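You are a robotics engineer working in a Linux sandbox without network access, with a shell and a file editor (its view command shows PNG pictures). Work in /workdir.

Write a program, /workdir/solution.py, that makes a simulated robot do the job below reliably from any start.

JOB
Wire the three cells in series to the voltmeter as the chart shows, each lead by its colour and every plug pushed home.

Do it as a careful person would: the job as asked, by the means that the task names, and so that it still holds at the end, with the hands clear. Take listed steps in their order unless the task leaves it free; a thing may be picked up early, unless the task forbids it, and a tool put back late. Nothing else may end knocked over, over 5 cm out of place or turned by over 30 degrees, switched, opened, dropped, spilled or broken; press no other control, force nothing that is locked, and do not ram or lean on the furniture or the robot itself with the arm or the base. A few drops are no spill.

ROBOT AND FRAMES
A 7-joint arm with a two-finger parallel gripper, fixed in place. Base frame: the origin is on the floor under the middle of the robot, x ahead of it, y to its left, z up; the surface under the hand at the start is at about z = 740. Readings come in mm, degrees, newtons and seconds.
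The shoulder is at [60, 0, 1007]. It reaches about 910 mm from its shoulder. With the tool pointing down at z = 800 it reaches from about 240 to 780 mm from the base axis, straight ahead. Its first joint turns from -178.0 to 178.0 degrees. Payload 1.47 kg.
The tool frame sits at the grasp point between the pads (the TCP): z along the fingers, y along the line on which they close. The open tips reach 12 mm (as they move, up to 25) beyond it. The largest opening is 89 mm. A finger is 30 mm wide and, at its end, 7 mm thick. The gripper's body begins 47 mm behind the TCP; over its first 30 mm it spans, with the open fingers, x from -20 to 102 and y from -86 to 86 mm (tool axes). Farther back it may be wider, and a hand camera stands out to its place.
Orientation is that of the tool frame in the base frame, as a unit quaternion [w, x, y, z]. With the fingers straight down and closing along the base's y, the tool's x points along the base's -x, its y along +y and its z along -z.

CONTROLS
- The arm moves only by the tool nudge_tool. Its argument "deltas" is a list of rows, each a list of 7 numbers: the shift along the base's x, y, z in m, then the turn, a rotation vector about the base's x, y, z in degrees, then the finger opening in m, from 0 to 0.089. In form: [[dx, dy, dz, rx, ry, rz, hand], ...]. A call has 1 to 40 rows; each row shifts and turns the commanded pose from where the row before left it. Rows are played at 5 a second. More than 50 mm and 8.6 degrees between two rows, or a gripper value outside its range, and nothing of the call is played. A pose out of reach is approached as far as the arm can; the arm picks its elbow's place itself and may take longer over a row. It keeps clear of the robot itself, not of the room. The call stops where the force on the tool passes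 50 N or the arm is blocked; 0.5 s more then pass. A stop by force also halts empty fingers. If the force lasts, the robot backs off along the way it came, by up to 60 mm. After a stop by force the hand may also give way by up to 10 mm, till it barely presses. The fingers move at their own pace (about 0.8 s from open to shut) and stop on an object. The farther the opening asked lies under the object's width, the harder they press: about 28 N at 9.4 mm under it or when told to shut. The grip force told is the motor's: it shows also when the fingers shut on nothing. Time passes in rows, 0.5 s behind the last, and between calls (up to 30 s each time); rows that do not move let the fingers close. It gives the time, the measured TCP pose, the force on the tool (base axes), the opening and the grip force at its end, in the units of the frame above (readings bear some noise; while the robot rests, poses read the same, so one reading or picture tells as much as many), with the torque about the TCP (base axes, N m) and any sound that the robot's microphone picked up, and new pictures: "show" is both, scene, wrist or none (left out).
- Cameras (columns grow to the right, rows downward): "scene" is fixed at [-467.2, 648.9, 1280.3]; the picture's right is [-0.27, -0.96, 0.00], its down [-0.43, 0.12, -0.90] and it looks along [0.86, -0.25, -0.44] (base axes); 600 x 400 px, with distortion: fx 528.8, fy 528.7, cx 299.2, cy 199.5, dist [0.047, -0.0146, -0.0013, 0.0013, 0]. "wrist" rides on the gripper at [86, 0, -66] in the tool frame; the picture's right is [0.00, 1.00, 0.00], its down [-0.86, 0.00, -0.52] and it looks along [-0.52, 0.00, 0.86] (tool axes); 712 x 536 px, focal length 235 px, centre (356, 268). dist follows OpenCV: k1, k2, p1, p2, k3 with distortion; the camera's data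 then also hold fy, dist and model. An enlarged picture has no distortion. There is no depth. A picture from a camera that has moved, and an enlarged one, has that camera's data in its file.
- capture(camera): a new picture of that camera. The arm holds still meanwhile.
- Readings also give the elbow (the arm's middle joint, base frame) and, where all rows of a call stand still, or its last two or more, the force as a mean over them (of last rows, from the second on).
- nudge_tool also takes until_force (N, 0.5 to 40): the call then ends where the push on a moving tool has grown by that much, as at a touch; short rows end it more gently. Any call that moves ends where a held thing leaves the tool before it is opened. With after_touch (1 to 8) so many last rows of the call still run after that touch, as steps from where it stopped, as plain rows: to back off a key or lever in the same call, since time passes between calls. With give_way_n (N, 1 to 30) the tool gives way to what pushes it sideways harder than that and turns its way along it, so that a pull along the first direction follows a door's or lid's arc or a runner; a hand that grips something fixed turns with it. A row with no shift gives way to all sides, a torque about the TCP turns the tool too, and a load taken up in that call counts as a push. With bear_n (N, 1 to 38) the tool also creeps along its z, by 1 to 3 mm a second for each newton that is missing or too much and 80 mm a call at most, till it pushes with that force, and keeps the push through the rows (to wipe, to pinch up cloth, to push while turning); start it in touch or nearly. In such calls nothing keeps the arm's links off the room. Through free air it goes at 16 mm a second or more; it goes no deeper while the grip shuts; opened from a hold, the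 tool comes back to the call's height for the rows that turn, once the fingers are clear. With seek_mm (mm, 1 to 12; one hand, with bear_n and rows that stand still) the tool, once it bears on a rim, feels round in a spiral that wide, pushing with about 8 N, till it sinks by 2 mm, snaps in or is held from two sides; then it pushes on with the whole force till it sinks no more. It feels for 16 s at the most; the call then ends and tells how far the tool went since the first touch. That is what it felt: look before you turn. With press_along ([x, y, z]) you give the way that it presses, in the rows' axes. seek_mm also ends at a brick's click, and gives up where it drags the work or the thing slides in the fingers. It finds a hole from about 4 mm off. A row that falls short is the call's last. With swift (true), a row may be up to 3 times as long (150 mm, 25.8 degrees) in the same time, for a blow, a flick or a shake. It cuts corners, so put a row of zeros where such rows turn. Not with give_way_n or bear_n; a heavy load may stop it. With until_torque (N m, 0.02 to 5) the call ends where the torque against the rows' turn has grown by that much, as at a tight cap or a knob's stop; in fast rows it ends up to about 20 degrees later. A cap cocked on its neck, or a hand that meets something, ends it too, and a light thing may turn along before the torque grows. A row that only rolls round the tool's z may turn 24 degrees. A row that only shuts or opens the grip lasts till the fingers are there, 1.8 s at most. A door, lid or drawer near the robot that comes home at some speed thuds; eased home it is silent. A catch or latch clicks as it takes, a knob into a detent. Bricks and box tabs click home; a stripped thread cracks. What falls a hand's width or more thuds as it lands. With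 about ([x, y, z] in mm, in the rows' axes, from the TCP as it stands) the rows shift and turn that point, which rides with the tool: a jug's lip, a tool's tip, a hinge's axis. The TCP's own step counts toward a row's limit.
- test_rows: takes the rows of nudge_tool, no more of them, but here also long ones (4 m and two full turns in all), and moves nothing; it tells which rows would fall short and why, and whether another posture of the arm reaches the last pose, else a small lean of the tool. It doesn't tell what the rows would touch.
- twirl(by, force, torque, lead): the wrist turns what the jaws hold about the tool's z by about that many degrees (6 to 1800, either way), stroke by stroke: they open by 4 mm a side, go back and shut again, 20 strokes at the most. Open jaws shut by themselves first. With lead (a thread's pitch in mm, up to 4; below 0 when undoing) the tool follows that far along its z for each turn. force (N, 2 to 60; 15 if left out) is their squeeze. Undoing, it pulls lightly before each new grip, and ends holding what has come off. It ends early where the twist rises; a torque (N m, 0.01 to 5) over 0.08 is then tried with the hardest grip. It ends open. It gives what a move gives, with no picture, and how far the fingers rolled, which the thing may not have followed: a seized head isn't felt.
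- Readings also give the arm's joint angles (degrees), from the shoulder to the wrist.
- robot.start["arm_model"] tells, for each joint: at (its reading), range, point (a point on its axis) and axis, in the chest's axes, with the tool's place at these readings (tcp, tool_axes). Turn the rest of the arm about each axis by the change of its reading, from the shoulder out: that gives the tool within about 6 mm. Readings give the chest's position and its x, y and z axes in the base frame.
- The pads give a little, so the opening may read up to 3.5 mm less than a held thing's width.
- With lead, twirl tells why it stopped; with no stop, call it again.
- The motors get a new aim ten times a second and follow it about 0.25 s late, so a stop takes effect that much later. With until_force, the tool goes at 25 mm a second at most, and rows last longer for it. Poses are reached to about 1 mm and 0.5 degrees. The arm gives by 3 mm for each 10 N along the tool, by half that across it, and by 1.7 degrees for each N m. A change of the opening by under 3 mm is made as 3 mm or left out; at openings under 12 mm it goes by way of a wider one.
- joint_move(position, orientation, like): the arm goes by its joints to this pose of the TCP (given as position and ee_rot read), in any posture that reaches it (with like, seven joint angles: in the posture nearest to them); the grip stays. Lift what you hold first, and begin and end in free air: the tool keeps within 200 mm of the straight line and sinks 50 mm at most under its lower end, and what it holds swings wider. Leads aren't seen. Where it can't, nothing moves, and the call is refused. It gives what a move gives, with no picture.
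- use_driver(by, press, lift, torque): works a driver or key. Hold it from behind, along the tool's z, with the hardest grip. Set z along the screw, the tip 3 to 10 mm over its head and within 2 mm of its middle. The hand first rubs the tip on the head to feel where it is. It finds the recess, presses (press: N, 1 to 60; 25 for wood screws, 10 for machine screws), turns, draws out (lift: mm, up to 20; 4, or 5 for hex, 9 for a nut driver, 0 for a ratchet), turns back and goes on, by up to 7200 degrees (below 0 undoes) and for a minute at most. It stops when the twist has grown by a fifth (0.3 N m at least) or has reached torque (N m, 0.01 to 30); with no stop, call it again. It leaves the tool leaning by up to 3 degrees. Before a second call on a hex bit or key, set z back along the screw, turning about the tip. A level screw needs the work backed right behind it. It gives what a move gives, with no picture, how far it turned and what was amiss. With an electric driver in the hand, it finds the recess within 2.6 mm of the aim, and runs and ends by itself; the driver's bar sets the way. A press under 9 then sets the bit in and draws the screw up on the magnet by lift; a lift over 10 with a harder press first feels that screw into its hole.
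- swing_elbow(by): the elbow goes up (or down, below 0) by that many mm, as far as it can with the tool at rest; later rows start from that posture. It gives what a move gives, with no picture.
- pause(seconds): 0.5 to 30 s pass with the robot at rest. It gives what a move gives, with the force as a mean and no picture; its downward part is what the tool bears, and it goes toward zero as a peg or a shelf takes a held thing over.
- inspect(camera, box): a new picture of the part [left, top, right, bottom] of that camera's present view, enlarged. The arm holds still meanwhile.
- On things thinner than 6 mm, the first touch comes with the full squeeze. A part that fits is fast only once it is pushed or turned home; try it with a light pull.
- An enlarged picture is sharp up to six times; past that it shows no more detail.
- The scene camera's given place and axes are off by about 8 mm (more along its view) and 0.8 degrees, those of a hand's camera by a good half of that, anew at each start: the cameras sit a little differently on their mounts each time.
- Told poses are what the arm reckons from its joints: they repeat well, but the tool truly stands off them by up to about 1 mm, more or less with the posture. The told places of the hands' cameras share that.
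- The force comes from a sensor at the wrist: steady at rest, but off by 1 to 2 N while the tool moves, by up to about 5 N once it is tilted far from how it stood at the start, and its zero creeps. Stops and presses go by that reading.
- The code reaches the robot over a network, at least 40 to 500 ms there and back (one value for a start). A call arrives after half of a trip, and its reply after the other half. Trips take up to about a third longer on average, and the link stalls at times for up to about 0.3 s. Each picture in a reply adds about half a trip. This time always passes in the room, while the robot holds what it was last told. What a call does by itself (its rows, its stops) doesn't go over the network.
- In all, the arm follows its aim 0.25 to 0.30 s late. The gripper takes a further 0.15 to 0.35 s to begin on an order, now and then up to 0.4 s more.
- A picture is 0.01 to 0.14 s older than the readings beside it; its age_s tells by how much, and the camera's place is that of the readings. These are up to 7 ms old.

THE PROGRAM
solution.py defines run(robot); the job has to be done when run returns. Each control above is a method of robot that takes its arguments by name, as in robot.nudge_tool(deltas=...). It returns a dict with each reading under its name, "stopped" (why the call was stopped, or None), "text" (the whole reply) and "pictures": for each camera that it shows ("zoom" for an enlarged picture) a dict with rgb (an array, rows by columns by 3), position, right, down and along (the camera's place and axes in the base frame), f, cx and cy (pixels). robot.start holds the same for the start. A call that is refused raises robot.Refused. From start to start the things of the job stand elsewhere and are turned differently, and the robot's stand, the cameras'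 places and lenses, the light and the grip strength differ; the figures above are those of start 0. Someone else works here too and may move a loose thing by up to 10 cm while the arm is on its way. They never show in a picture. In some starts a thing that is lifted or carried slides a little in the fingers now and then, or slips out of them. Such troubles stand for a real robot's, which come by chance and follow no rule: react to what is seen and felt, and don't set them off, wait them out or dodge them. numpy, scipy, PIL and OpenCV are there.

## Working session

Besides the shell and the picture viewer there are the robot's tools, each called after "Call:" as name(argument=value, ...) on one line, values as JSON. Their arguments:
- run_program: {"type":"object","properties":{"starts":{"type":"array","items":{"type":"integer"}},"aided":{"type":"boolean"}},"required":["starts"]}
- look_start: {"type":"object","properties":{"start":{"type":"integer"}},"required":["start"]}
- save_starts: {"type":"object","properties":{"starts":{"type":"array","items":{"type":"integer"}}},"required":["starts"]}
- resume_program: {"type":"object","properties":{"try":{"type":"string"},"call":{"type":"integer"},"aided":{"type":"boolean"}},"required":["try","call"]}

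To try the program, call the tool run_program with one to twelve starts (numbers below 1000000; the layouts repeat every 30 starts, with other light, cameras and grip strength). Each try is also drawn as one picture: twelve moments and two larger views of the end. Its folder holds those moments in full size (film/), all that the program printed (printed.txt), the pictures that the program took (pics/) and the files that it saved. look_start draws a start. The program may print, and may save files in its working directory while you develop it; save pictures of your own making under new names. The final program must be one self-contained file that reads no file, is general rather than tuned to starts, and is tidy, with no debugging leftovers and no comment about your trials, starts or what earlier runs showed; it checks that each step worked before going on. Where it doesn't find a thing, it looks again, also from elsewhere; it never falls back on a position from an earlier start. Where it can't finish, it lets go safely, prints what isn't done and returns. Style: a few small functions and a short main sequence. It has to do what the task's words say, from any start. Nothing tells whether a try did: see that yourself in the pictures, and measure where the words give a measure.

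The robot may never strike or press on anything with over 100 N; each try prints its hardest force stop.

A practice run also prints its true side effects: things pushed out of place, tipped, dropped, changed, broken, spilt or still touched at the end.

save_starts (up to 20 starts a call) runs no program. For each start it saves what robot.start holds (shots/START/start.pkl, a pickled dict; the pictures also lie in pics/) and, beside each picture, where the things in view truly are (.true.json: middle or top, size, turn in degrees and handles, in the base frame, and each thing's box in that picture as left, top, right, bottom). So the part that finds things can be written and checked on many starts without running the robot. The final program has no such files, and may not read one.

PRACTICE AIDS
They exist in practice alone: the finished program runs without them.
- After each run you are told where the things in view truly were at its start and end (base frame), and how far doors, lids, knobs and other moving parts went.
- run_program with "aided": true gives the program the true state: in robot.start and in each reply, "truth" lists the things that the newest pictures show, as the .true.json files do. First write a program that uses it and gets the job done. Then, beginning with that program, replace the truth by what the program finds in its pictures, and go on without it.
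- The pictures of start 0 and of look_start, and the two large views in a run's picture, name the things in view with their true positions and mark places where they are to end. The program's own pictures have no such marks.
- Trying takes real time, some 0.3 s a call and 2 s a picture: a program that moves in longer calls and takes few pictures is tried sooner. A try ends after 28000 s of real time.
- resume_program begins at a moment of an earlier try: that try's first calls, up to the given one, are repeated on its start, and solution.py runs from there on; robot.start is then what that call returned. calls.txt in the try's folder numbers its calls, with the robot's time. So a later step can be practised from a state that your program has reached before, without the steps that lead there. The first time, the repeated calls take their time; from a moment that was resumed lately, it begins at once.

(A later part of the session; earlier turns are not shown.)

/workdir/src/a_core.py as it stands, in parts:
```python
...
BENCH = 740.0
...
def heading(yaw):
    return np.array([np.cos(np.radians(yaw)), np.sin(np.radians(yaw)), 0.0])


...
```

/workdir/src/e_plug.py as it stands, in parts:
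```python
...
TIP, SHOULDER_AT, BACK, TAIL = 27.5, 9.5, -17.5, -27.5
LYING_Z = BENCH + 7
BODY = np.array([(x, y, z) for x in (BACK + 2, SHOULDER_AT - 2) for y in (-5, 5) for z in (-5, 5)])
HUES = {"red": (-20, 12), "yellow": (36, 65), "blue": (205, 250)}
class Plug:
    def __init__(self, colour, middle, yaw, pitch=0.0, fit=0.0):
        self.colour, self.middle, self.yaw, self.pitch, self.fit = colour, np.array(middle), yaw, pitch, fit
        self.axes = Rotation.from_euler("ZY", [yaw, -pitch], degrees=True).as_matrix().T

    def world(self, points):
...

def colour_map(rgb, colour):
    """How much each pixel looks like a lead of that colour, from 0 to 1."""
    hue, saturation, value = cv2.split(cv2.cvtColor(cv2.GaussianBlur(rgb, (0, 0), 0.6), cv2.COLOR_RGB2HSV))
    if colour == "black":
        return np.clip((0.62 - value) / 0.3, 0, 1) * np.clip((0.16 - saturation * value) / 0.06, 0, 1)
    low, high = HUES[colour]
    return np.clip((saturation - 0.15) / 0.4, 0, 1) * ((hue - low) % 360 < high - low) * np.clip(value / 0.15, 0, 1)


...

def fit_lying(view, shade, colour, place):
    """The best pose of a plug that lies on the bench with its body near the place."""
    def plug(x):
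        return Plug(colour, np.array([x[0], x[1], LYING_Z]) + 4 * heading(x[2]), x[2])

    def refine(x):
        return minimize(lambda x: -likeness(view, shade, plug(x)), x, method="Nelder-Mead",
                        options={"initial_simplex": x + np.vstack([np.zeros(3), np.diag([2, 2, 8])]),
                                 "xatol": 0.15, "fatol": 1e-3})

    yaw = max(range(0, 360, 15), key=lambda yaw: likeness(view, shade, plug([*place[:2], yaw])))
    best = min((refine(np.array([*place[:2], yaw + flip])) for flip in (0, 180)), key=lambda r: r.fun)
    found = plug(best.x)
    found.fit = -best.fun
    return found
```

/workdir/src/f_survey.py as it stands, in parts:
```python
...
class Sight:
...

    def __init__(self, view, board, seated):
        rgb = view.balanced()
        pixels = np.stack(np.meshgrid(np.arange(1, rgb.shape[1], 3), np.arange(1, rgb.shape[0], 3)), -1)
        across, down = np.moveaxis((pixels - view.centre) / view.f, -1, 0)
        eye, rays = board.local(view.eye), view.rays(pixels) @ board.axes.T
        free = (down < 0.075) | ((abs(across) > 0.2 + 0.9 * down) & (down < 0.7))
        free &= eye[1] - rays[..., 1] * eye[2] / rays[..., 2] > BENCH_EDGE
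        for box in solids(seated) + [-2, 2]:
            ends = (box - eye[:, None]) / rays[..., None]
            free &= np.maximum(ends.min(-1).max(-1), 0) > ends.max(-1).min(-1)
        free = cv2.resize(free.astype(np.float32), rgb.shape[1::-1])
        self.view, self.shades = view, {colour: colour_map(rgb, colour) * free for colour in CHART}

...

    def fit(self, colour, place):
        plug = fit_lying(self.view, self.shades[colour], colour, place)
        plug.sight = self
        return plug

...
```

View /workdir/v/all0.png

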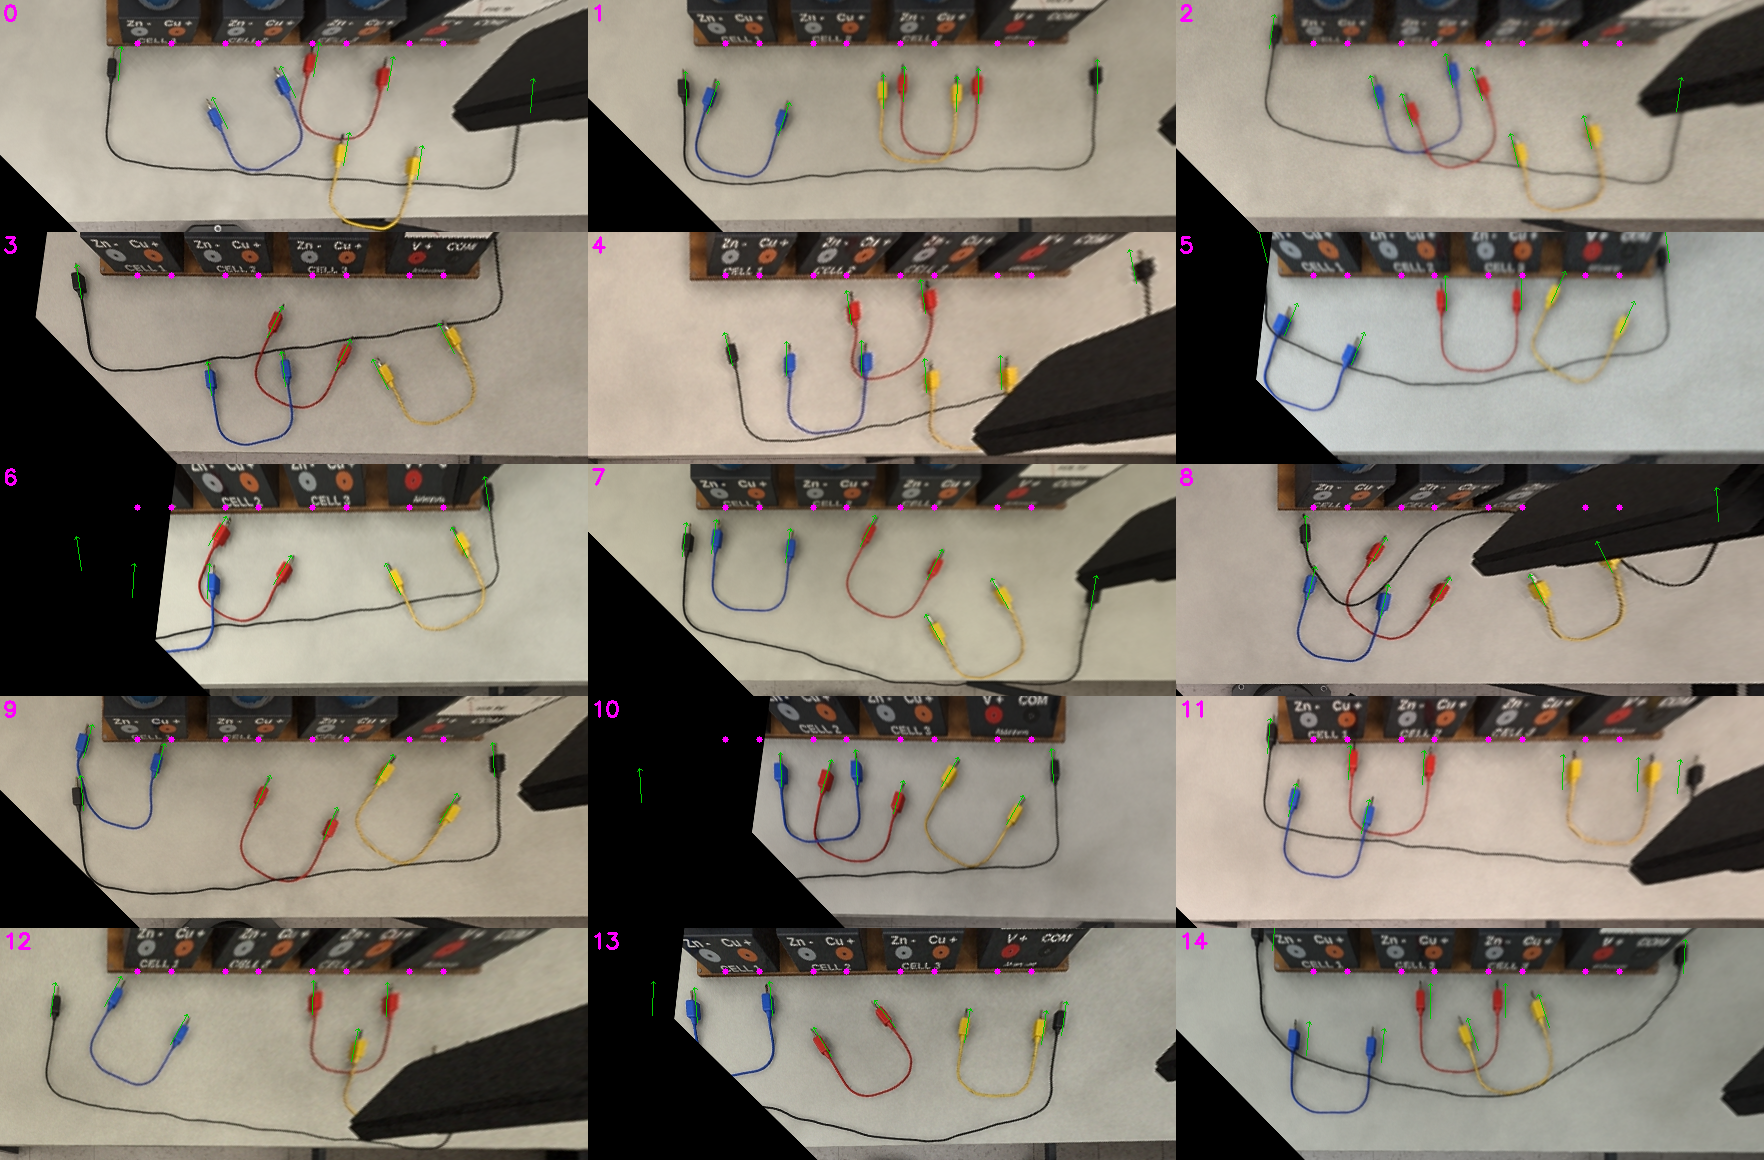

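```bash
cd /workdir && cut -c1-200 runs/012_start0/log.txt | sed -n '90,200p' | grep -v "swing like \[ 35\|swing like \[  78"; echo ======; cut -c1-200 runs/012_start1/log.txt | grep -v "HEARD" | grep -E "SURVEY|TASK|SHORT|held|poke|push|seek|grip|hover" | cut -c1-190
```

```text
150   323s SURVEY blu(116,-109,46) 0.76 yel(222,-213,-109) 0.75
150   323s TASK blue [ 116. -109.]  side 1 -> Cu2 cost 1.62 grip 0.00
151   330s   swing like [ 68  -6  -1 124   8  48 151] got [ 69  -6  -2 125   8  48 152] 
153   332s hover 0.92 [ 0.6 -0.3  0. ] 0.09 <1.3,-0.1,0,0> clutter 0.77
156   338s grip 14.00 [0.2, -0.3, 0.9] [0.7 0.1 0.8]
159   345s held blue [ 0.  -0.4 -3. ] (-44.0, 70) o 14.00 J [115  26 -57 120  29  54 176]
161   349s hole Cu2 0.12 0.26 0.88
162   350s aim [-0.5  6.3  0.5]
163   352s   move  stopped in row 7: the force on the tool changed by as much as was asked; the commanded pos left [7.9 8.2 0.5] F [0.2, -0.8, 0.6] J [109  35 -51 118  44  31 165] o 14.00 
163   352s poke [-0.  -0.8  1. ] [ 0.7 -0.4  0.6]
164   358s seek [ -0.4 -13.4  -2.1] [ 0.6 -1.6 -1. ] stopped in row 5: it sank and bears again, or is held from two sides; the commanded pose is now the measured one ['mean force: [-4.77, -6.3, 1.32]'
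167   364s held blue [-0.7 -0.5 -3.6] (-45.0, 68) o 14.00 J [119  30 -62 120  33  56 172]
169   368s hole Cu2 0.66 -0.02 0.87
170   369s aim [0.1 6.1 0.3]
171   371s   move  stopped in row 7: the force on the tool changed by as much as was asked; the commanded pos left [8.5 7.3 0.9] F [0.3, -1.3, 0.3] J [111  36 -53 118  46  32 164] o 14.00 
171   371s poke [-0.  -0.6  1. ] [ 1.1 -0.7  0.3]
172   380s seek [-0.2 -9.8 -4.6] [ 0.6 -1.4 -1.1] stopped in row 5: it sank and bears again, or is held from two sides; the commanded pose is now the measured one ['mean force: [-5.38, -6.09, 0.44]', 
175   385s held blue [-0.5 -0.7 -4.1] (-45.0, 66) o 14.00 J [118  28 -61 120  32  56 173]
177   389s hole Cu2 0.31 0.26 0.87
178   391s aim [-0.4  6.   0.1]
179   393s   move  stopped in row 8: the force on the tool changed by as much as was asked; the commanded pos left [7.1 6.5 0.9] F [0.1, -1.5, 0.0] J [110  35 -51 118  45  32 165] o 14.00 
179   393s poke [ 0.5 -1.1  1.4] [ 1.1 -1.   0. ]
180   401s seek [-0.5 -8.9 -4.7] [ 0.8 -0.2 -1.2] stopped in row 5: it sank and bears again, or is held from two sides; the commanded pose is now the measured one ['mean force: [-5.43, -6.14, 0.9]', '
183   409s   move  stopped in row 8: the force on the tool changed by as much as was asked; the commanded pos left [-0.2 -0.4 -4.5] F [0.5, -0.9, 1.5] J [106  20 -40 139  51  17 132] o 14.00 
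184   410s   move  stopped in row 1: the force on the tool changed by as much as was asked; the commanded pos left [ 0.  -0.2 -4. ] F [0.3, -0.9, 1.6] J [106  20 -40 139  51  17 132] o 14.00 
191   430s SURVEY blu(200,-126,26) 0.77 yel(222,-213,-109) 0.75
191   430s TASK yellow [ 222. -213.]  side -1 -> Zn2 cost 1.04 grip 0.95
192   436s   swing like [ 68  -6   1 119 -11  78 -44] got [ 64  -6   5 119 -11  78 -44] 
194   438s hover 0.90 [-2.3 -0.3  0. ] 1.88 <-2.5,-0.5,0,-1> clutter 1.54
197   444s grip 14.00 [0.2, -0.7, -0.3] [ 0.3 -0.4 -0.6]
200   452s held yellow [ 1.1 -0.4 -2.4] (-45.0, 70) o 14.00 J [  55   18   12  118   -2   50 -156]
202   456s hole Zn2 0.34 0.49 0.74
203   457s aim [-0.4  6.1  1.1]
204   459s   move  stopped in row 7: the force on the tool changed by as much as was asked; the commanded pos left [ 8.4 10.2  1.1] F [0.3, -1.5, 0.8] J [  59   25    6  117  -18   26 -145] o 14.00 
204   459s poke [-0.   0.5 -0.1] [ 1.3 -0.8  0.8]
205   463s seek [ -0.4 -13.5  -1.7] [ 0.6 -1.3 -0.6] stopped in row 5: it sank and bears again, or is held from two sides; the commanded pose is now the measured one ['mean force: [-4.79, -7.0, 3.65]'
208   468s held yellow [ 0.6 -0.2 -3. ] (-45.0, 68) o 14.00 J [  52   18   16  117   -4   50 -155]
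210   472s hole Zn2 0.37 0.43 0.73
211   474s aim [ 0.5  5.7 -0.2]
212   476s   move  stopped in row 6: the force on the tool changed by as much as was asked; the commanded pos left [ 8.7  7.6 -0.8] F [0.3, -1.1, 0.8] J [  56   25    9  117  -20   26 -144] o 14.00 
212   476s poke [ 0.3  0.1 -1.3] [ 1.  -0.6  0.8]
213   479s seek [ -0.3 -11.2  -2.6] [ 0.6 -1.3 -0.3] stopped in row 5: it sank and bears again, or is held from two sides; the commanded pose is now the measured one ['mean force: [-4.48, -7.38, 3.58]
216   485s held yellow [ 0.9 -0.7 -3.3] (-45.0, 67) o 14.00 J [  49   18   19  117   -5   50 -154]
218   488s hole Zn2 0.39 0.53 0.73
219   490s aim [-0.2  6.5  0. ]
220   492s   move  stopped in row 7: the force on the tool changed by as much as was asked; the commanded pos left [8.2 8.4 1.5] F [-0.2, -0.8, 0.0] J [  53   26   12  116  -21   27 -144] o 14.00 
220   492s poke [-0.5  0.6  2.2] [ 0.4 -0.7  0. ]
221   501s seek [-0.6 -7.7 -3.4] [ 0.6 -1.3 -1. ] stopped in row 5: it sank and bears again, or is held from two sides; the commanded pose is now the measured one ['mean force: [-5.38, -6.2, 0.88]', '
224   510s   move  stopped in row 8: the force on the tool changed by as much as was asked; the commanded pos left [-0.2 -0.5 -3.5] F [0.8, -0.2, 1.5] J [  50   13   16  145  -29    9 -148] o 14.00 
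225   511s   move  stopped in row 1: the force on the tool changed by as much as was asked; the commanded pos left [ 0.1  0.3 -3. ] F [0.3, -0.7, 1.1] J [  50   13   16  145  -29    9 -148] o 14.00 
232   526s SURVEY blu(200,-125,26) 0.77 yel(146,-160,-17) 0.70
232   526s TASK yellow [ 146. -160.]  side -1 -> Zn2 cost 0.29 grip 0.03
233   533s   swing like [  71  -11    3  129  -13   53 -127] got [  69  -11    5  129  -12   53 -128] 
235   535s hover 0.90 [-1.2  0.6  0. ] 0.29 <-0.2,0.9,0,-0> clutter 0.30
238   541s grip 14.00 [0.3, -0.8, 0.3] [-0.7 -0.1  0.5]
241   547s held yellow [ 1.1  0.  -3.2] (-45.0, 70) o 14.00 J [  59   17    9  118   -1   49 -157]
243   551s hole Zn2 0.55 0.27 0.74
244   552s aim [-0.2  6.4 -0. ]
245   554s   move  stopped in row 6: the force on the tool changed by as much as was asked; the commanded pos left [ 9.7  9.6 -1. ] F [0.2, -1.1, 0.7] J [  62   24    3  117  -15   26 -147] o 14.00 
245   554s poke [ 0.3  0.7 -0.7] [ 0.9 -0.6  0.7]
246   558s   HEARD ['heard: snap']
246   558s seek [ -0.3 -16.9  -2.3] [-0.4 -1.1 -0.1] stopped in row 5: it sank and bears again, or is held from two sides; the commanded pose is now the measured one ['mean force: [-5.3, -6.91, 2.71]'
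254   575s SURVEY blu(200,-126,25) 0.77
254   575s TASK blue [ 200. -126.]  side -1 -> Cu2 cost 1.39 grip 0.49
255   583s   swing like [ 135  -35  -66  128  -39   57 -162] got [ 134  -34  -65  129  -37   56 -163] 
257   585s hover 0.91 [1.  0.1 0. ] 0.93 <0.7,0.5,0,1> clutter 1.39
260   591s grip 14.00 [0.4, -0.5, 0.6] [ 0.4  0.8 -0.9]
263   596s held blue [-0.6 -1.1 -1.9] (-45.0, 70) o 14.00 J [ 175  -42 -106  119  -44   62 -133]
265   600s hole Cu2 0.60 -0.52 0.86
266   601s aim [-0.1  6.5 -0.3]
267   603s   move  stopped in row 7: the force on the tool changed by as much as was asked; the commanded pos left [8.5 7.  0.7] F [0.9, -0.6, -0.4] J [ 175  -61 -103  114  -81   60 -117] o 14.00 
267   603s poke [ 0.7 -1.1 -0.2] [ 1.1  0.2 -0.4]
268   613s   HEARD ['heard: snap']
268   613s seek [ -0.4 -18.3  -1.7] [-2.1 -8.6 -0.3] None ['mean force: [-6.33, -5.16, 0.58]', 'out of reach, approached as far as the arm can: row 5 (row 5: joint 1 at its end (1 is at the shoulder);
271   618s   move SHORT  left [-4.  -1.9 -0.5] F [0.4, -0.6, 0.0] J [ 175  -75  -88  108  -87   80 -120] o 26.00 []
======
 18    34s SURVEY bla(590,-50,-2) 0.72 bla(-68,-66,0) 0.66 blu(87,-116,-20) 0.75 blu(-27,-80,-19) 0.72 red(398,-64,-1) 0.73 red(278,-60,-0) 0.72 yel(363,-76,0) 0.71 yel(247,-72,-1) 0.66
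 18    34s TASK black [590. -50.]  side 1 -> COM cost 1.54 grip 0.00
 21    44s hover 0.72 [-0.1  0.5  0. ] 2.14 <-1.6,-0.1,0,1> clutter 0.00
 24    50s grip 14.00 [-0.2, 0.2, 0.1] [-0.3  0.2 -0.6]
 27    59s held black [0.9 0.2 0.5] (-45.0, 70) o 14.00 J [ 21  30  -3  99  -1  56 154]
 31    67s poke [ 0.1 -7.3  0.8] [ 0.5  2.5 -1. ]
 32    71s push [ -0.  -17.4   0.9] [-0.6 -1.3  0.1] ['heard: snap', "stopped in row 12: the force on the tool changed by as much as was asked; the commanded pose now lies on the row's line,
 40    86s SURVEY bla(-68,-67,-1) 0.65 blu(87,-116,-20) 0.75 blu(-27,-80,-19) 0.72 red(398,-63,-1) 0.73 red(278,-60,-1) 0.73 yel(363,-76,-0) 0.71 yel(247,-72,-0) 0.66
 40    86s TASK red [398. -63.]  side 1 -> V+ cost 2.66 grip 1.13
 43    97s hover 0.91 [-0.6 -0.3  0. ] -0.65 <-0.7,0.1,0,-1> clutter 2.20
 46   102s grip 14.00 [-0.2, -0.1, 0.5] [-1.1 -0.2  0.1]
 49   109s held red [ 1.  -0.  -2.1] (-45.0, 70) o 14.00 J [ 34  27 -13 104   5  54 155]
 53   117s poke [-0.1  1.1  0.1] [-0.4 -1.5  0.7]
 54   122s seek [ 0.  -9.  -2.6] [ 0.2 -1.8 -0.8] stopped in row 5: it sank and bears again, or is held from two sides; the commanded pose is now the measured one ['mean force: [-6.44, -5.39
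 57   128s held red [ 1.9 -0.2 -2.9] (-45.0, 68) o 14.00 J [ 35  27 -14 104   5  54 155]
 61   135s poke [-0.5  0.7  1. ] [-0.3 -1.4 -0.3]
 62   144s seek [-0.7 -7.1 -5.7] [-0.1 -1.1 -0.5] stopped in row 5: it sank and bears again, or is held from two sides; the commanded pose is now the measured one ['mean force: [-6.46, -5.31
 65   149s held red [ 0.9 -0.3 -3.3] (-45.0, 66) o 14.00 J [ 36  27 -15 104   6  55 154]
 69   157s poke [-0.1 -0.2  0.6] [ 0.  -1.4  0.3]
 70   165s seek [-0.4 -6.6 -6.1] [-0.9 -2.6  1.1] stopped in row 5: it sank and bears again, or is held from two sides; the commanded pose is now the measured one ['mean force: [-6.45, -5.11
 81   188s SURVEY bla(-68,-67,0) 0.66 blu(87,-116,-19) 0.75 blu(-27,-80,-19) 0.72 red(291,-62,12) 0.74 red(439,-85,-9) 0.74 yel(364,-76,-1) 0.70 yel(246,-72,-1) 0.68
 81   188s TASK red [439. -85.]  side 1 -> V+ cost 1.74 grip 0.21
 84   198s hover 0.91 [0.1 0.1 0. ] 0.12 <-0.6,-0.1,0,-1> clutter 0.95
 87   204s grip 14.00 [0.0, 0.1, 0.7] [-0.6 -0.3 -0.6]
 90   209s held red [ 1.6 -0.2 -1.7] (-45.0, 70) o 14.00 J [ 28  26  -5 104   1  54 158]
 94   217s poke [ 0.4 -0.8 -1.1] [-0.1 -0.2 -0.1]
 95   220s seek [  0.  -13.4  -1.2] [ 0.3 -0.6 -0.6] stopped in row 5: it sank and bears again, or is held from two sides; the commanded pose is now the measured one ['mean force: [-6.72, -5
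 98   226s held red [ 0.5 -0.3 -2.5] (-45.0, 70) o 14.00 J [ 27  26  -4 105   0  54 158]
102   234s poke [0.1 0.1 0.4] [ 0.1 -0.1 -0.1]
103   238s seek [  0.2 -15.9  -1.1] [ 0.7 -0.7 -0.5] stopped in row 5: it sank and bears again, or is held from two sides; the commanded pose is now the measured one ['mean force: [-6.26, -5
111   255s SURVEY bla(-68,-66,0) 0.66 blu(87,-116,-19) 0.75 blu(-27,-80,-19) 0.73 red(294,-64,17) 0.74 yel(364,-75,0) 0.70 yel(247,-72,-0) 0.67
111   255s TASK blue [-27. -80.]  side -1 -> Cu2 cost 2.65 grip 0.12
114   260s hover 0.91 [ 0.  -0.1  0. ] -0.80 <0.0,-0.1,0,-0> clutter 0.39
117   266s grip 14.00 [0.0, 0.1, 0.5] [-0.1  0.  -0.9]
120   279s held blue [ 0.7  0.3 -1.9] (-45.0, 70) o 14.00 J [  45   20    4  114   -1   51 -175]
124   287s poke [ 0.2 -0.9 -0.6] [-0.3 -0.1  0.3]
125   290s seek [  0.4 -18.   -0.6] [-0.1 -1.8 -0.3] stopped in row 5: it sank and bears again, or is held from two sides; the commanded pose is now the measured one ['mean force: [-6.95, -6
133   308s SURVEY bla(-68,-66,-1) 0.64 blu(114,-105,39) 0.72 red(294,-65,18) 0.73 yel(364,-75,-0) 0.70 yel(244,-72,1) 0.65
133   308s TASK black [-68. -66.]  side -1 -> Zn1 cost 0.29 grip 0.25
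136   318s hover 0.78 [-0.6  1.4  0. ] 2.42 <-0.7,-0.0,0,1> clutter 0.00
139   324s grip 14.00 [0.0, 0.0, 0.8] [-0.2 -0.1 -0.5]
142   331s held black [ 1.6 -0.3 -0. ] (-45.0, 70) o 14.00 J [  64   28    6  102   -1   55 -155]
146   340s poke [ 0.1 -6.9  0.1] [-0.6  2.5 -1.2]
147   343s push [  0.1 -16.3   0.4] [ 0.1 -0.6  0.3] ['heard: snap', "stopped in row 11: the force on the tool changed by as much as was asked; the commanded pose now lies on the row's line,
155   358s SURVEY blu(114,-105,39) 0.73 red(294,-65,18) 0.74 yel(245,-72,1) 0.70 yel(364,-76,-0) 0.70
155   358s TASK yellow [245. -72.]  side -1 -> Cu1 cost 2.22 grip 0.29
158   368s hover 0.89 [ 0.3 -0.9  0. ] -2.27 <-0.2,-0.1,0,1> clutter 0.88
161   374s grip 14.00 [-0.3, 0.4, 0.4] [-0.1 -0.2 -0.5]
163   384s   move SHORT  left [-42.6  24.9   0.5] F [0.1, 0.3, -0.3] J [ 176  -71  -92  107  -72   83 -124] o 14.00 ['out of reach, approached as far as the arm can: row 14 (row 14: joint 1 
173   408s SURVEY blu(112,-103,48) 0.73 red(285,-63,13) 0.74 yel(118,-164,22) 0.73 yel(315,-101,-52) 0.72
173   408s TASK yellow [ 118. -164.]  side -1 -> Cu1 cost 2.30 grip 0.00
176   418s hover 0.89 [-0.4 -0.2  0. ] 0.02 <-0.9,-1.1,0,0> clutter 1.23
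179   423s grip 14.00 [-0.1, -0.3, 0.3] [ 0.7  0.2 -0.5]
181   430s   move SHORT  left [-6.5 24.3 -0.6] F [-0.1, 0.3, -0.5] J [ 175  -69  -92  112  -72   80 -126] o 14.00 ['out of reach, approached as far as the arm can: row 6 (row 6: joint 1 at i
191   454s SURVEY blu(112,-103,48) 0.73 red(264,-71,21) 0.74 yel(301,-106,-57) 0.73 yel(139,-164,3) 0.72
191   454s TASK yellow [ 139. -164.]  side -1 -> Cu1 cost 1.56 grip 0.01
194   464s hover 0.90 [-1.  -0.1  0. ] -0.53 <-1.2,-0.2,0,0> clutter 0.77
197   470s grip 14.00 [-0.4, 0.2, 0.3] [ 0.7 -0.2  0. ]
200   478s held yellow [ 1.7  0.1 -2.2] (-45.0, 70) o 14.00 J [  68   24   -4  108    4   53 -164]
204   486s poke [-0.2  0.8  0.7] [-0.3 -1.3  0.2]
205   491s seek [  0.2 -11.2  -2. ] [-1.  -1.1 -0.9] stopped in row 5: it sank and bears again, or is held from two sides; the commanded pose is now the measured one ['mean force: [-5.76, -6
208   497s held yellow [ 0.6  0.3 -3.4] (-45.0, 68) o 14.00 J [  64   25    0  107    2   54 -162]
212   504s poke [0.1 0.7 0.3] [-0.3 -0.8  0.2]
213   510s seek [ 0.  -9.4 -2.8] [-0.8 -0.4 -1.2] stopped in row 5: it sank and bears again, or is held from two sides; the commanded pose is now the measured one ['mean force: [-5.78, -5.77
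216   516s held yellow [ 0.7  0.2 -3.2] (-45.0, 68) o 14.00 J [  62   24    2  107    1   54 -162]
220   523s poke [-0.   0.3  1.3] [-0.4 -1.6  0. ]
221   531s seek [-0.6 -7.  -5.4] [-1.  -1.4 -0.5] stopped in row 5: it sank and bears again, or is held from two sides; the commanded pose is now the measured one ['mean force: [-6.12, -5.55
232   558s SURVEY blu(111,-103,48) 0.73 red(243,-76,29) 0.74 yel(284,-105,-56) 0.75 yel(140,-165,-5) 0.71
232   558s TASK red [243. -76.]  side 1 -> Cu3 cost 0.71 grip 0.58
235   564s hover 0.91 [-0.6 -0.4  0. ] -1.46 <-0.7,-0.4,0,-0> clutter 0.59
238   570s grip 14.00 [-0.1, 0.0, 0.1] [-0.3  0.1  0.5]
241   577s held red [-0.1  0.1 -3.9] (-45.0, 70) o 14.00 J [ 38  21  -4 112   0  52 168]
245   585s poke [-0.2  0.2  0.7] [-0.6 -0.8 -0.4]
246   591s seek [ -0.  -13.3  -2. ] [-0.4 -1.1 -1.3] stopped in row 5: it sank and bears again, or is held from two sides; the commanded pose is now the measured one ['mean force: [-6.64, -4
249   598s held red [ 0.6  0.7 -1.8] (-45.0, 70) o 14.00 J [ 39  21  -5 112   1  52 167]
253   605s poke [-0.3 -0.2 -0.2] [-0.4 -0.8  0.3]
254   614s seek [-0.2 -9.7 -2.9] [-0.8 -1.1 -1.1] stopped in row 5: it sank and bears again, or is held from two sides; the commanded pose is now the measured one ['mean force: [-6.43, -4.88
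257   619s held red [ 0.   0.3 -3.3] (-45.0, 68) o 14.00 J [ 40  21  -7 112   2  52 167]
261   627s poke [-0.4 -0.6  0.2] [-0.2 -1.9  0.6]
262   635s seek [-0.2 -8.2 -4.8] [-0.8 -1.3 -1. ] stopped in row 5: it sank and bears again, or is held from two sides; the commanded pose is now the measured one ['mean force: [-6.35, -5.05
273   658s SURVEY blu(111,-103,48) 0.73 red(332,-87,-10) 0.73 yel(162,-165,30) 0.75 yel(366,-109,-21) 0.70
273   658s TASK blue [ 111. -103.]  side 1 -> Zn3 cost 0.30 grip 0.00
276   667s hover 0.92 [1.3 0.1 0. ] 1.46 <0.1,-0.1,-1,180> clutter 0.91
279   673s grip 14.00 [-0.2, -0.1, 0.1] [ 0.1 -0.1 -1.1]
282   683s held blue [ 0.  -0.5 -0.1] (135.0, 73) o 14.00 J [ 55  21 -16 114   7  52 170]
286   692s poke [ 0.2 -6.2  1.2] [-1.1 -1.6  0.1]
287   694s push [  0.3 -12.5   1.5] [-0.8 -0.3 -0.4] ["stopped in row 9: the force on the tool changed by as much as was asked; the commanded pose now lies on the row's line, as far along as
290   700s held blue [ 0.9 -0.   0.2] (135.0, 73) o 14.00 J [ 55  20 -17 114   7  51 170]
294   708s poke [ 0.5 -5.8  1. ] [-0.6 -0.3 -0.1]
295   711s push [  0.2 -11.7   0.7] [-0.8 -1.2 -0.4] ["stopped in row 9: the force on the tool changed by as much as was asked; the commanded pose now lies on the row's line, as far along as
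298   716s held blue [ 0.9  0.2 -0.5] (135.0, 73) o 14.00 J [ 56  20 -18 115   7  50 170]
302   724s poke [ 0.1 -6.   0.7] [-0.6 -0.4  0.5]
303   727s push [  0.2 -11.5   0.8] [-0.1 -0.6  0.5] ["stopped in row 9: the force on the tool changed by as much as was asked; the commanded pose now lies on the row's line, as far along as
314   751s SURVEY blu(267,-117,74) 0.73 red(332,-87,-8) 0.74 yel(162,-165,29) 0.74 yel(366,-109,-21) 0.70
314   751s TASK blue [ 267. -117.]  side 1 -> Zn3 cost 0.64 grip 0.32
317   759s hover 0.90 [ 0.  -0.3  0. ] -0.37 <-0.3,-0.8,0,-180> clutter 0.99
320   765s grip 14.00 [-0.1, 0.1, 0.9] [-0.9 -0.2 -0.2]
323   771s held blue [ 1.1 -0.1 -2.3] (135.0, 70) o 14.00 J [ 51  20 -12 114   5  52 171]
327   779s poke [0.1 0.  1.3] [-0.6 -0.7  0.5]
328   784s seek [ -0.1 -17.8  -1. ] [-0.4 -0.9 -0.5] stopped in row 5: it sank and bears again, or is held from two sides; the commanded pose is now the measured one ['mean force: [-6.5, -5.
336   799s SURVEY red(332,-87,-9) 0.74 yel(162,-165,29) 0.75 yel(366,-110,-21) 0.70
336   799s TASK yellow [ 366. -110.]  side -1 -> Cu1 cost 2.53 grip 0.24
339   804s hover 0.90 [-0.9 -0.6  0. ] -1.12 <-1.2,-0.0,0,-0> clutter 0.99
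342   810s grip 14.00 [-0.5, 0.8, -0.1] [0.2 0.2 0.2]
345   826s held yellow [ 0.7  0.2 -2.6] (-45.0, 70) o 14.00 J [  46   26   20  107   -9   54 -155]
349   834s poke [ 0.4  0.2 -0.5] [-0.2 -0.8  0.7]
350   839s seek [  0.2 -11.2  -1.9] [-0.8 -0.4 -1.1] stopped in row 5: it sank and bears again, or is held from two sides; the commanded pose is now the measured one ['mean force: [-5.81, -5
353   845s held yellow [ 0.4 -1.  -3.5] (-45.0, 69) o 14.00 J [  44   26   23  107  -10   54 -154]
357   852s poke [-0.1  0.4  1.5] [-0.4 -0.  -0.1]
358   858s seek [ 0.  -9.2 -3.4] [-0.9 -1.3 -0.9] stopped in row 5: it sank and bears again, or is held from two sides; the commanded pose is now the measured one ['mean force: [-6.0, -5.73,
361   863s held yellow [-0.5  0.3 -2.9] (-45.0, 67) o 14.00 J [  41   26   25  107  -11   54 -154]
365   871s poke [ 0.4 -0.3  0.5] [-0.3 -1.6  0.7]
366   880s seek [-0.2 -8.6 -3.6] [-0.7 -1.  -0.9] stopped in row 5: it sank and bears again, or is held from two sides; the commanded pose is now the measured one ['mean force: [-6.28, -5.35
377   906s SURVEY red(332,-87,-8) 0.74 yel(140,-85,2) 0.70 yel(86,-99,-50) 0.67
377   906s TASK red [332. -87.]  side 1 -> Cu3 cost 0.79 grip 0.53
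380   911s hover 0.64 [3.6 0.5 0. ] 4.78 <4.6,1.0,-3,2> clutter 0.50
383   918s grip 20.00 [-0.2, 0.4, 0.3] [-0.5  0.8 -1.2]
390   934s SURVEY red(331,-86,-9) 0.73 yel(140,-85,2) 0.69 yel(86,-99,-50) 0.67
390   934s TASK yellow [140. -85.]  side -1 -> Zn2 cost 1.71 grip 0.05
393   938s hover 0.90 [-0.4  0.7  0. ] 0.52 <-0.7,0.6,0,1> clutter 0.65
396   944s grip 14.00 [-0.6, 0.6, 0.1] [ 0.4 -0.2 -0.2]
399   950s held yellow [ 0.9  0.5 -2.6] (-45.0, 70) o 14.00 J [  46   21   10  113   -3   52 -168]
403   957s poke [-0.  -0.4 -0.5] [-0.6 -0.1  0.5]
404   960s seek [  0.6 -13.2  -1.4] [-1.8 -0.9 -0.1] stopped in row 5: it sank and bears again, or is held from two sides; the commanded pose is now the measured one ['mean force: [-6.56, -5
407   966s held yellow [ 0.8  0.7 -3. ] (-45.0, 68) o 14.00 J [  43   21   13  112   -5   52 -167]
411   974s poke [1.3 0.3 0.6] [-0.8 -0.1 -0.4]
412   982s seek [-0.5 -7.6 -4.4] [-1.5  0.4 -1.6] stopped in row 5: it sank and bears again, or is held from two sides; the commanded pose is now the measured one ['mean force: [-6.4, -4.86,
415   988s held yellow [ 0.1  0.9 -2.6] (-45.0, 66) o 14.00 J [  42   22   14  112   -5   52 -167]
419   996s poke [ 1.  -0.3  0.6] [-0.6 -0.7 -0.3]
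420  1004s seek [-0.5 -7.2 -5.7] [-0.8 -0.7 -0.9] stopped in row 5: it sank and bears again, or is held from two sides; the commanded pose is now the measured one ['mean force: [-6.18, -4.94
```

View /workdir/runs/012_start1/film.png

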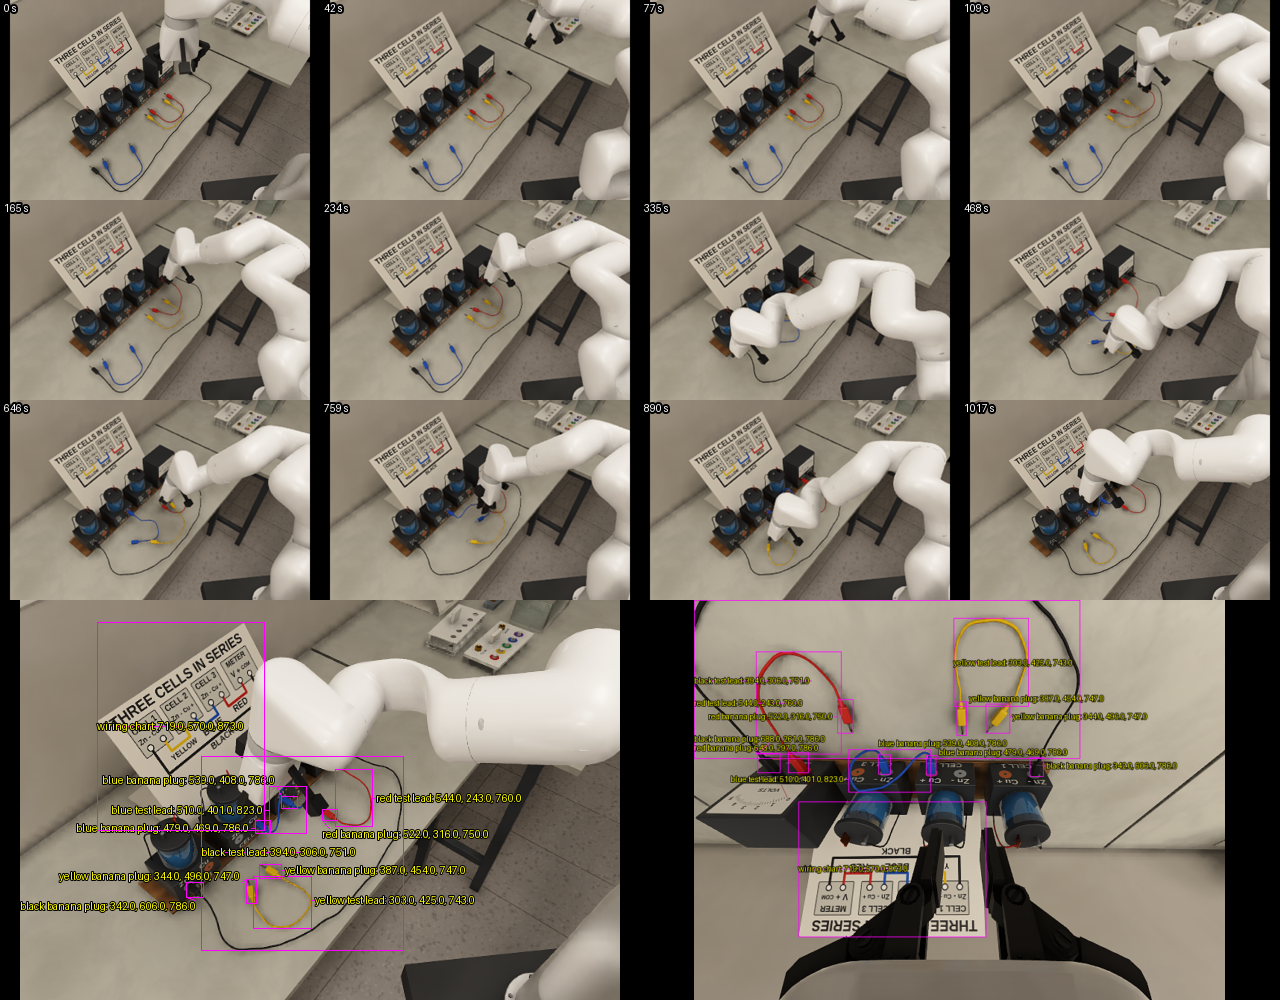

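```bash
cd /workdir && mkdir -p old && cp -r src old/src_012 && python3 - <<'EOF'
import re
def sub(path, old, new):
    s=open(path).read()
    assert s.count(old)==1, (path, old, s.count(old))
    open(path,'w').write(s.replace(old,new))

# ---- plug model: roll, black threshold
p='src/e_plug.py'
sub(p,'''LYING_Z = BENCH + 7
''','')
sub(p,'''    def __init__(self, colour, middle, yaw, pitch=0.0, fit=0.0):
        self.colour, self.middle, self.yaw, self.pitch, self.fit = colour, np.array(middle), yaw, pitch, fit
        self.axes = Rotation.from_euler("ZY", [yaw, -pitch], degrees=True).as_matrix().T
''','''    def __init__(self, colour, middle, yaw, roll=0.0):
        self.colour, self.middle, self.yaw, self.roll = colour, np.array(middle), yaw, roll
        self.axes = Rotation.from_euler("ZX", [yaw, roll], degrees=True).as_matrix().T
        self.fit, self.sight, self.socket = 0.0, None, None
''')
sub(p,'''def colour_map(rgb, colour):
    """How much each pixel looks like a lead of that colour, from 0 to 1."""
    hue, saturation, value = cv2.split(cv2.cvtColor(cv2.GaussianBlur(rgb, (0, 0), 0.6), cv2.COLOR_RGB2HSV))
    if colour == "black":
        return np.clip((0.62 - value) / 0.3, 0, 1) * np.clip((0.16 - saturation * value) / 0.06, 0, 1)
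''','''def colour_map(rgb, colour, dark=0.5):
    """How much each pixel looks like a lead of that colour, from 0 to 1; black begins under the value dark."""
    hue, saturation, value = cv2.split(cv2.cvtColor(cv2.GaussianBlur(rgb, (0, 0), 0.6), cv2.COLOR_RGB2HSV))
    if colour == "black":
        return np.clip(2.5 * (1 - value / dark), 0, 1) * np.clip((0.16 - saturation * value) / 0.06, 0, 1)
''')
sub(p,'''def fit_lying(view, shade, colour, place):
    """The best pose of a plug that lies on the bench with its body near the place."""
    def plug(x):
        return Plug(colour, np.array([x[0], x[1], LYING_Z]) + 4 * heading(x[2]), x[2])
''','''def fit_lying(view, shade, colour, place, roll):
    """The best pose of a plug that lies on the bench, on a face or on an edge, with its body near the place."""
    def plug(x):
        return Plug(colour, np.array([x[0], x[1], BENCH + 7 / heading(roll)[0]]) + 4 * heading(x[2]), x[2], roll)
''')
p='src/f_survey.py'
sub(p,'def __init__(self, view, board, seated):','def __init__(self, view, board, seated, dark=0.5):')
sub(p,'colour_map(rgb, colour) * free','colour_map(rgb, colour, dark) * free')
sub(p,'''    def fit(self, colour, place):
        plug = fit_lying(self.view, self.shades[colour], colour, place)
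''','''    def fit(self, colour, place, roll=0.0):
        plug = fit_lying(self.view, self.shades[colour], colour, place, roll)
''')
EOF
grep -n "inspect" runs/012_start0/calls.txt | head -8; cat t_hov.py; cat tri.py | head -30; nproc
```

```text
5:5 6.3 s inspect
21:21 42.3 s inspect
27:27 57.2 s inspect
29:29 61.2 s inspect
43:43 87.8 s inspect
49:49 101.6 s inspect
51:51 105.5 s inspect
65:65 133.7 s inspect
import pickle,sys
for f in ('a_core','b_board','c_arm','d_cal','e_plug','f_survey'): exec(''.join(l for l in open(f'src/{f}.py') if '#DEV' not in l))
from tri import load
from PIL import Image
b=Board(348.8,612.6,44.9); m=np.array([0.3,0.6,-0.2,-0.6,-4.9,-2.5]); top=[];bot=[]
for n in ('057','109','144','322','432'):
    v=View(load(f'runs/012_start1/pics/{n}_zoom'),m); s=Sight(v,b,set())
    top.append(cv2.resize(v.picture['rgb'],None,fx=.5,fy=.5)[::-1,::-1]); bot.append(cv2.resize((np.dstack([s.shades['black']]*3)*255).astype(np.uint8),None,fx=.5,fy=.5)[::-1,::-1])
third=[cv2.resize(load(f'runs/012_start1/pics/{n}')['rgb'],top[0].shape[1::-1])[::-1,::-1] for n in ('317_wrist','331_zoom','339_zoom','360_wrist','383_wrist')]
h,w=top[0].shape[:2]
Image.fromarray(np.vstack([np.hstack([cv2.resize(i,(w,h)) for i in r]) for r in (top,bot,third)])).save('v/a.png')
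import numpy as np,cv2,json
from PIL import Image
def load(p):
    c=json.load(open(p+'.json')); c={k:np.array(v) if isinstance(v,list) else v for k,v in c.items()}
    c['rgb']=np.array(Image.open(p+'.png').convert('RGB')); return c
def ray(c,x,y):
    d=c['along']+(x-c['cx'])/c['f']*c['right']+(y-c['cy'])/c['f']*c['down']; return d/np.linalg.norm(d)
def proj(c,P):
    d=np.asarray(P,float)-c['position']; z=d@c['along']; return np.stack([c['cx']+c['f']*(d@c['right'])/z,c['cy']+c['f']*(d@c['down'])/z],-1)
def tri(obs):
    A=0;b=0
    for c,x,y in obs:
        d=ray(c,x,y);M=np.eye(3)-np.outer(d,d);A=A+M;b=b+M@c['position']
    P=np.linalg.solve(A,b)
    return P,[np.round(proj(c,P)-[x,y],1).tolist() for c,x,y in obs]
if __name__=='__main__':
    C={k:load(f'runs/004_start0/pics/{k:03d}_wrist') for k in (1,2,3,5,7,9,11,13)}
    def o(k,x,y,ox=0,oy=0): return (C[k],711-(x-ox),535-(y-oy))
    S={'Zn1':[o(1,187,245),o(2,849,245,712),o(3,290,734,0,536),o(11,318,602,0,536)],
    'Cu1':[o(1,225,243),o(2,899,243,712),o(3,366,733,0,536),o(11,379,613,0,536)],
    'Zn2':[o(1,284,239),o(2,976,241,712),o(7,119,1269,0,1072)],
    'Cu2':[o(1,319,238),o(2,1023,239,712),o(3,546,729,0,536),o(7,195,1268,0,1072),o(11,583,651,0,536)],
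    'Zn3':[o(1,377,234),o(2,1095,237,712),o(3,648,728,0,536),o(7,310,1267,0,1072),o(9,141,192)],
    'Cu3':[o(1,412,233),o(2,1139,235,712),o(7,378,1266,0,1072)],
    'V':[o(1,477,229),o(2,1218,232,712),o(7,498,1264,0,1072),o(9,341,191)],
    'COM':[o(2,1260,231,712),o(7,559,1264,0,1072),o(9,405,190)]}
    PP=[]
    for k,v in S.items():
        P,r=tri(v);PP.append(P);print(k,P.round(1),r)
    PP=np.array(PP);u=PP[-1]-PP[0];u/=np.linalg.norm(u);print(u,np.degrees(np.arctan2(u[1],u[0])))
2
```

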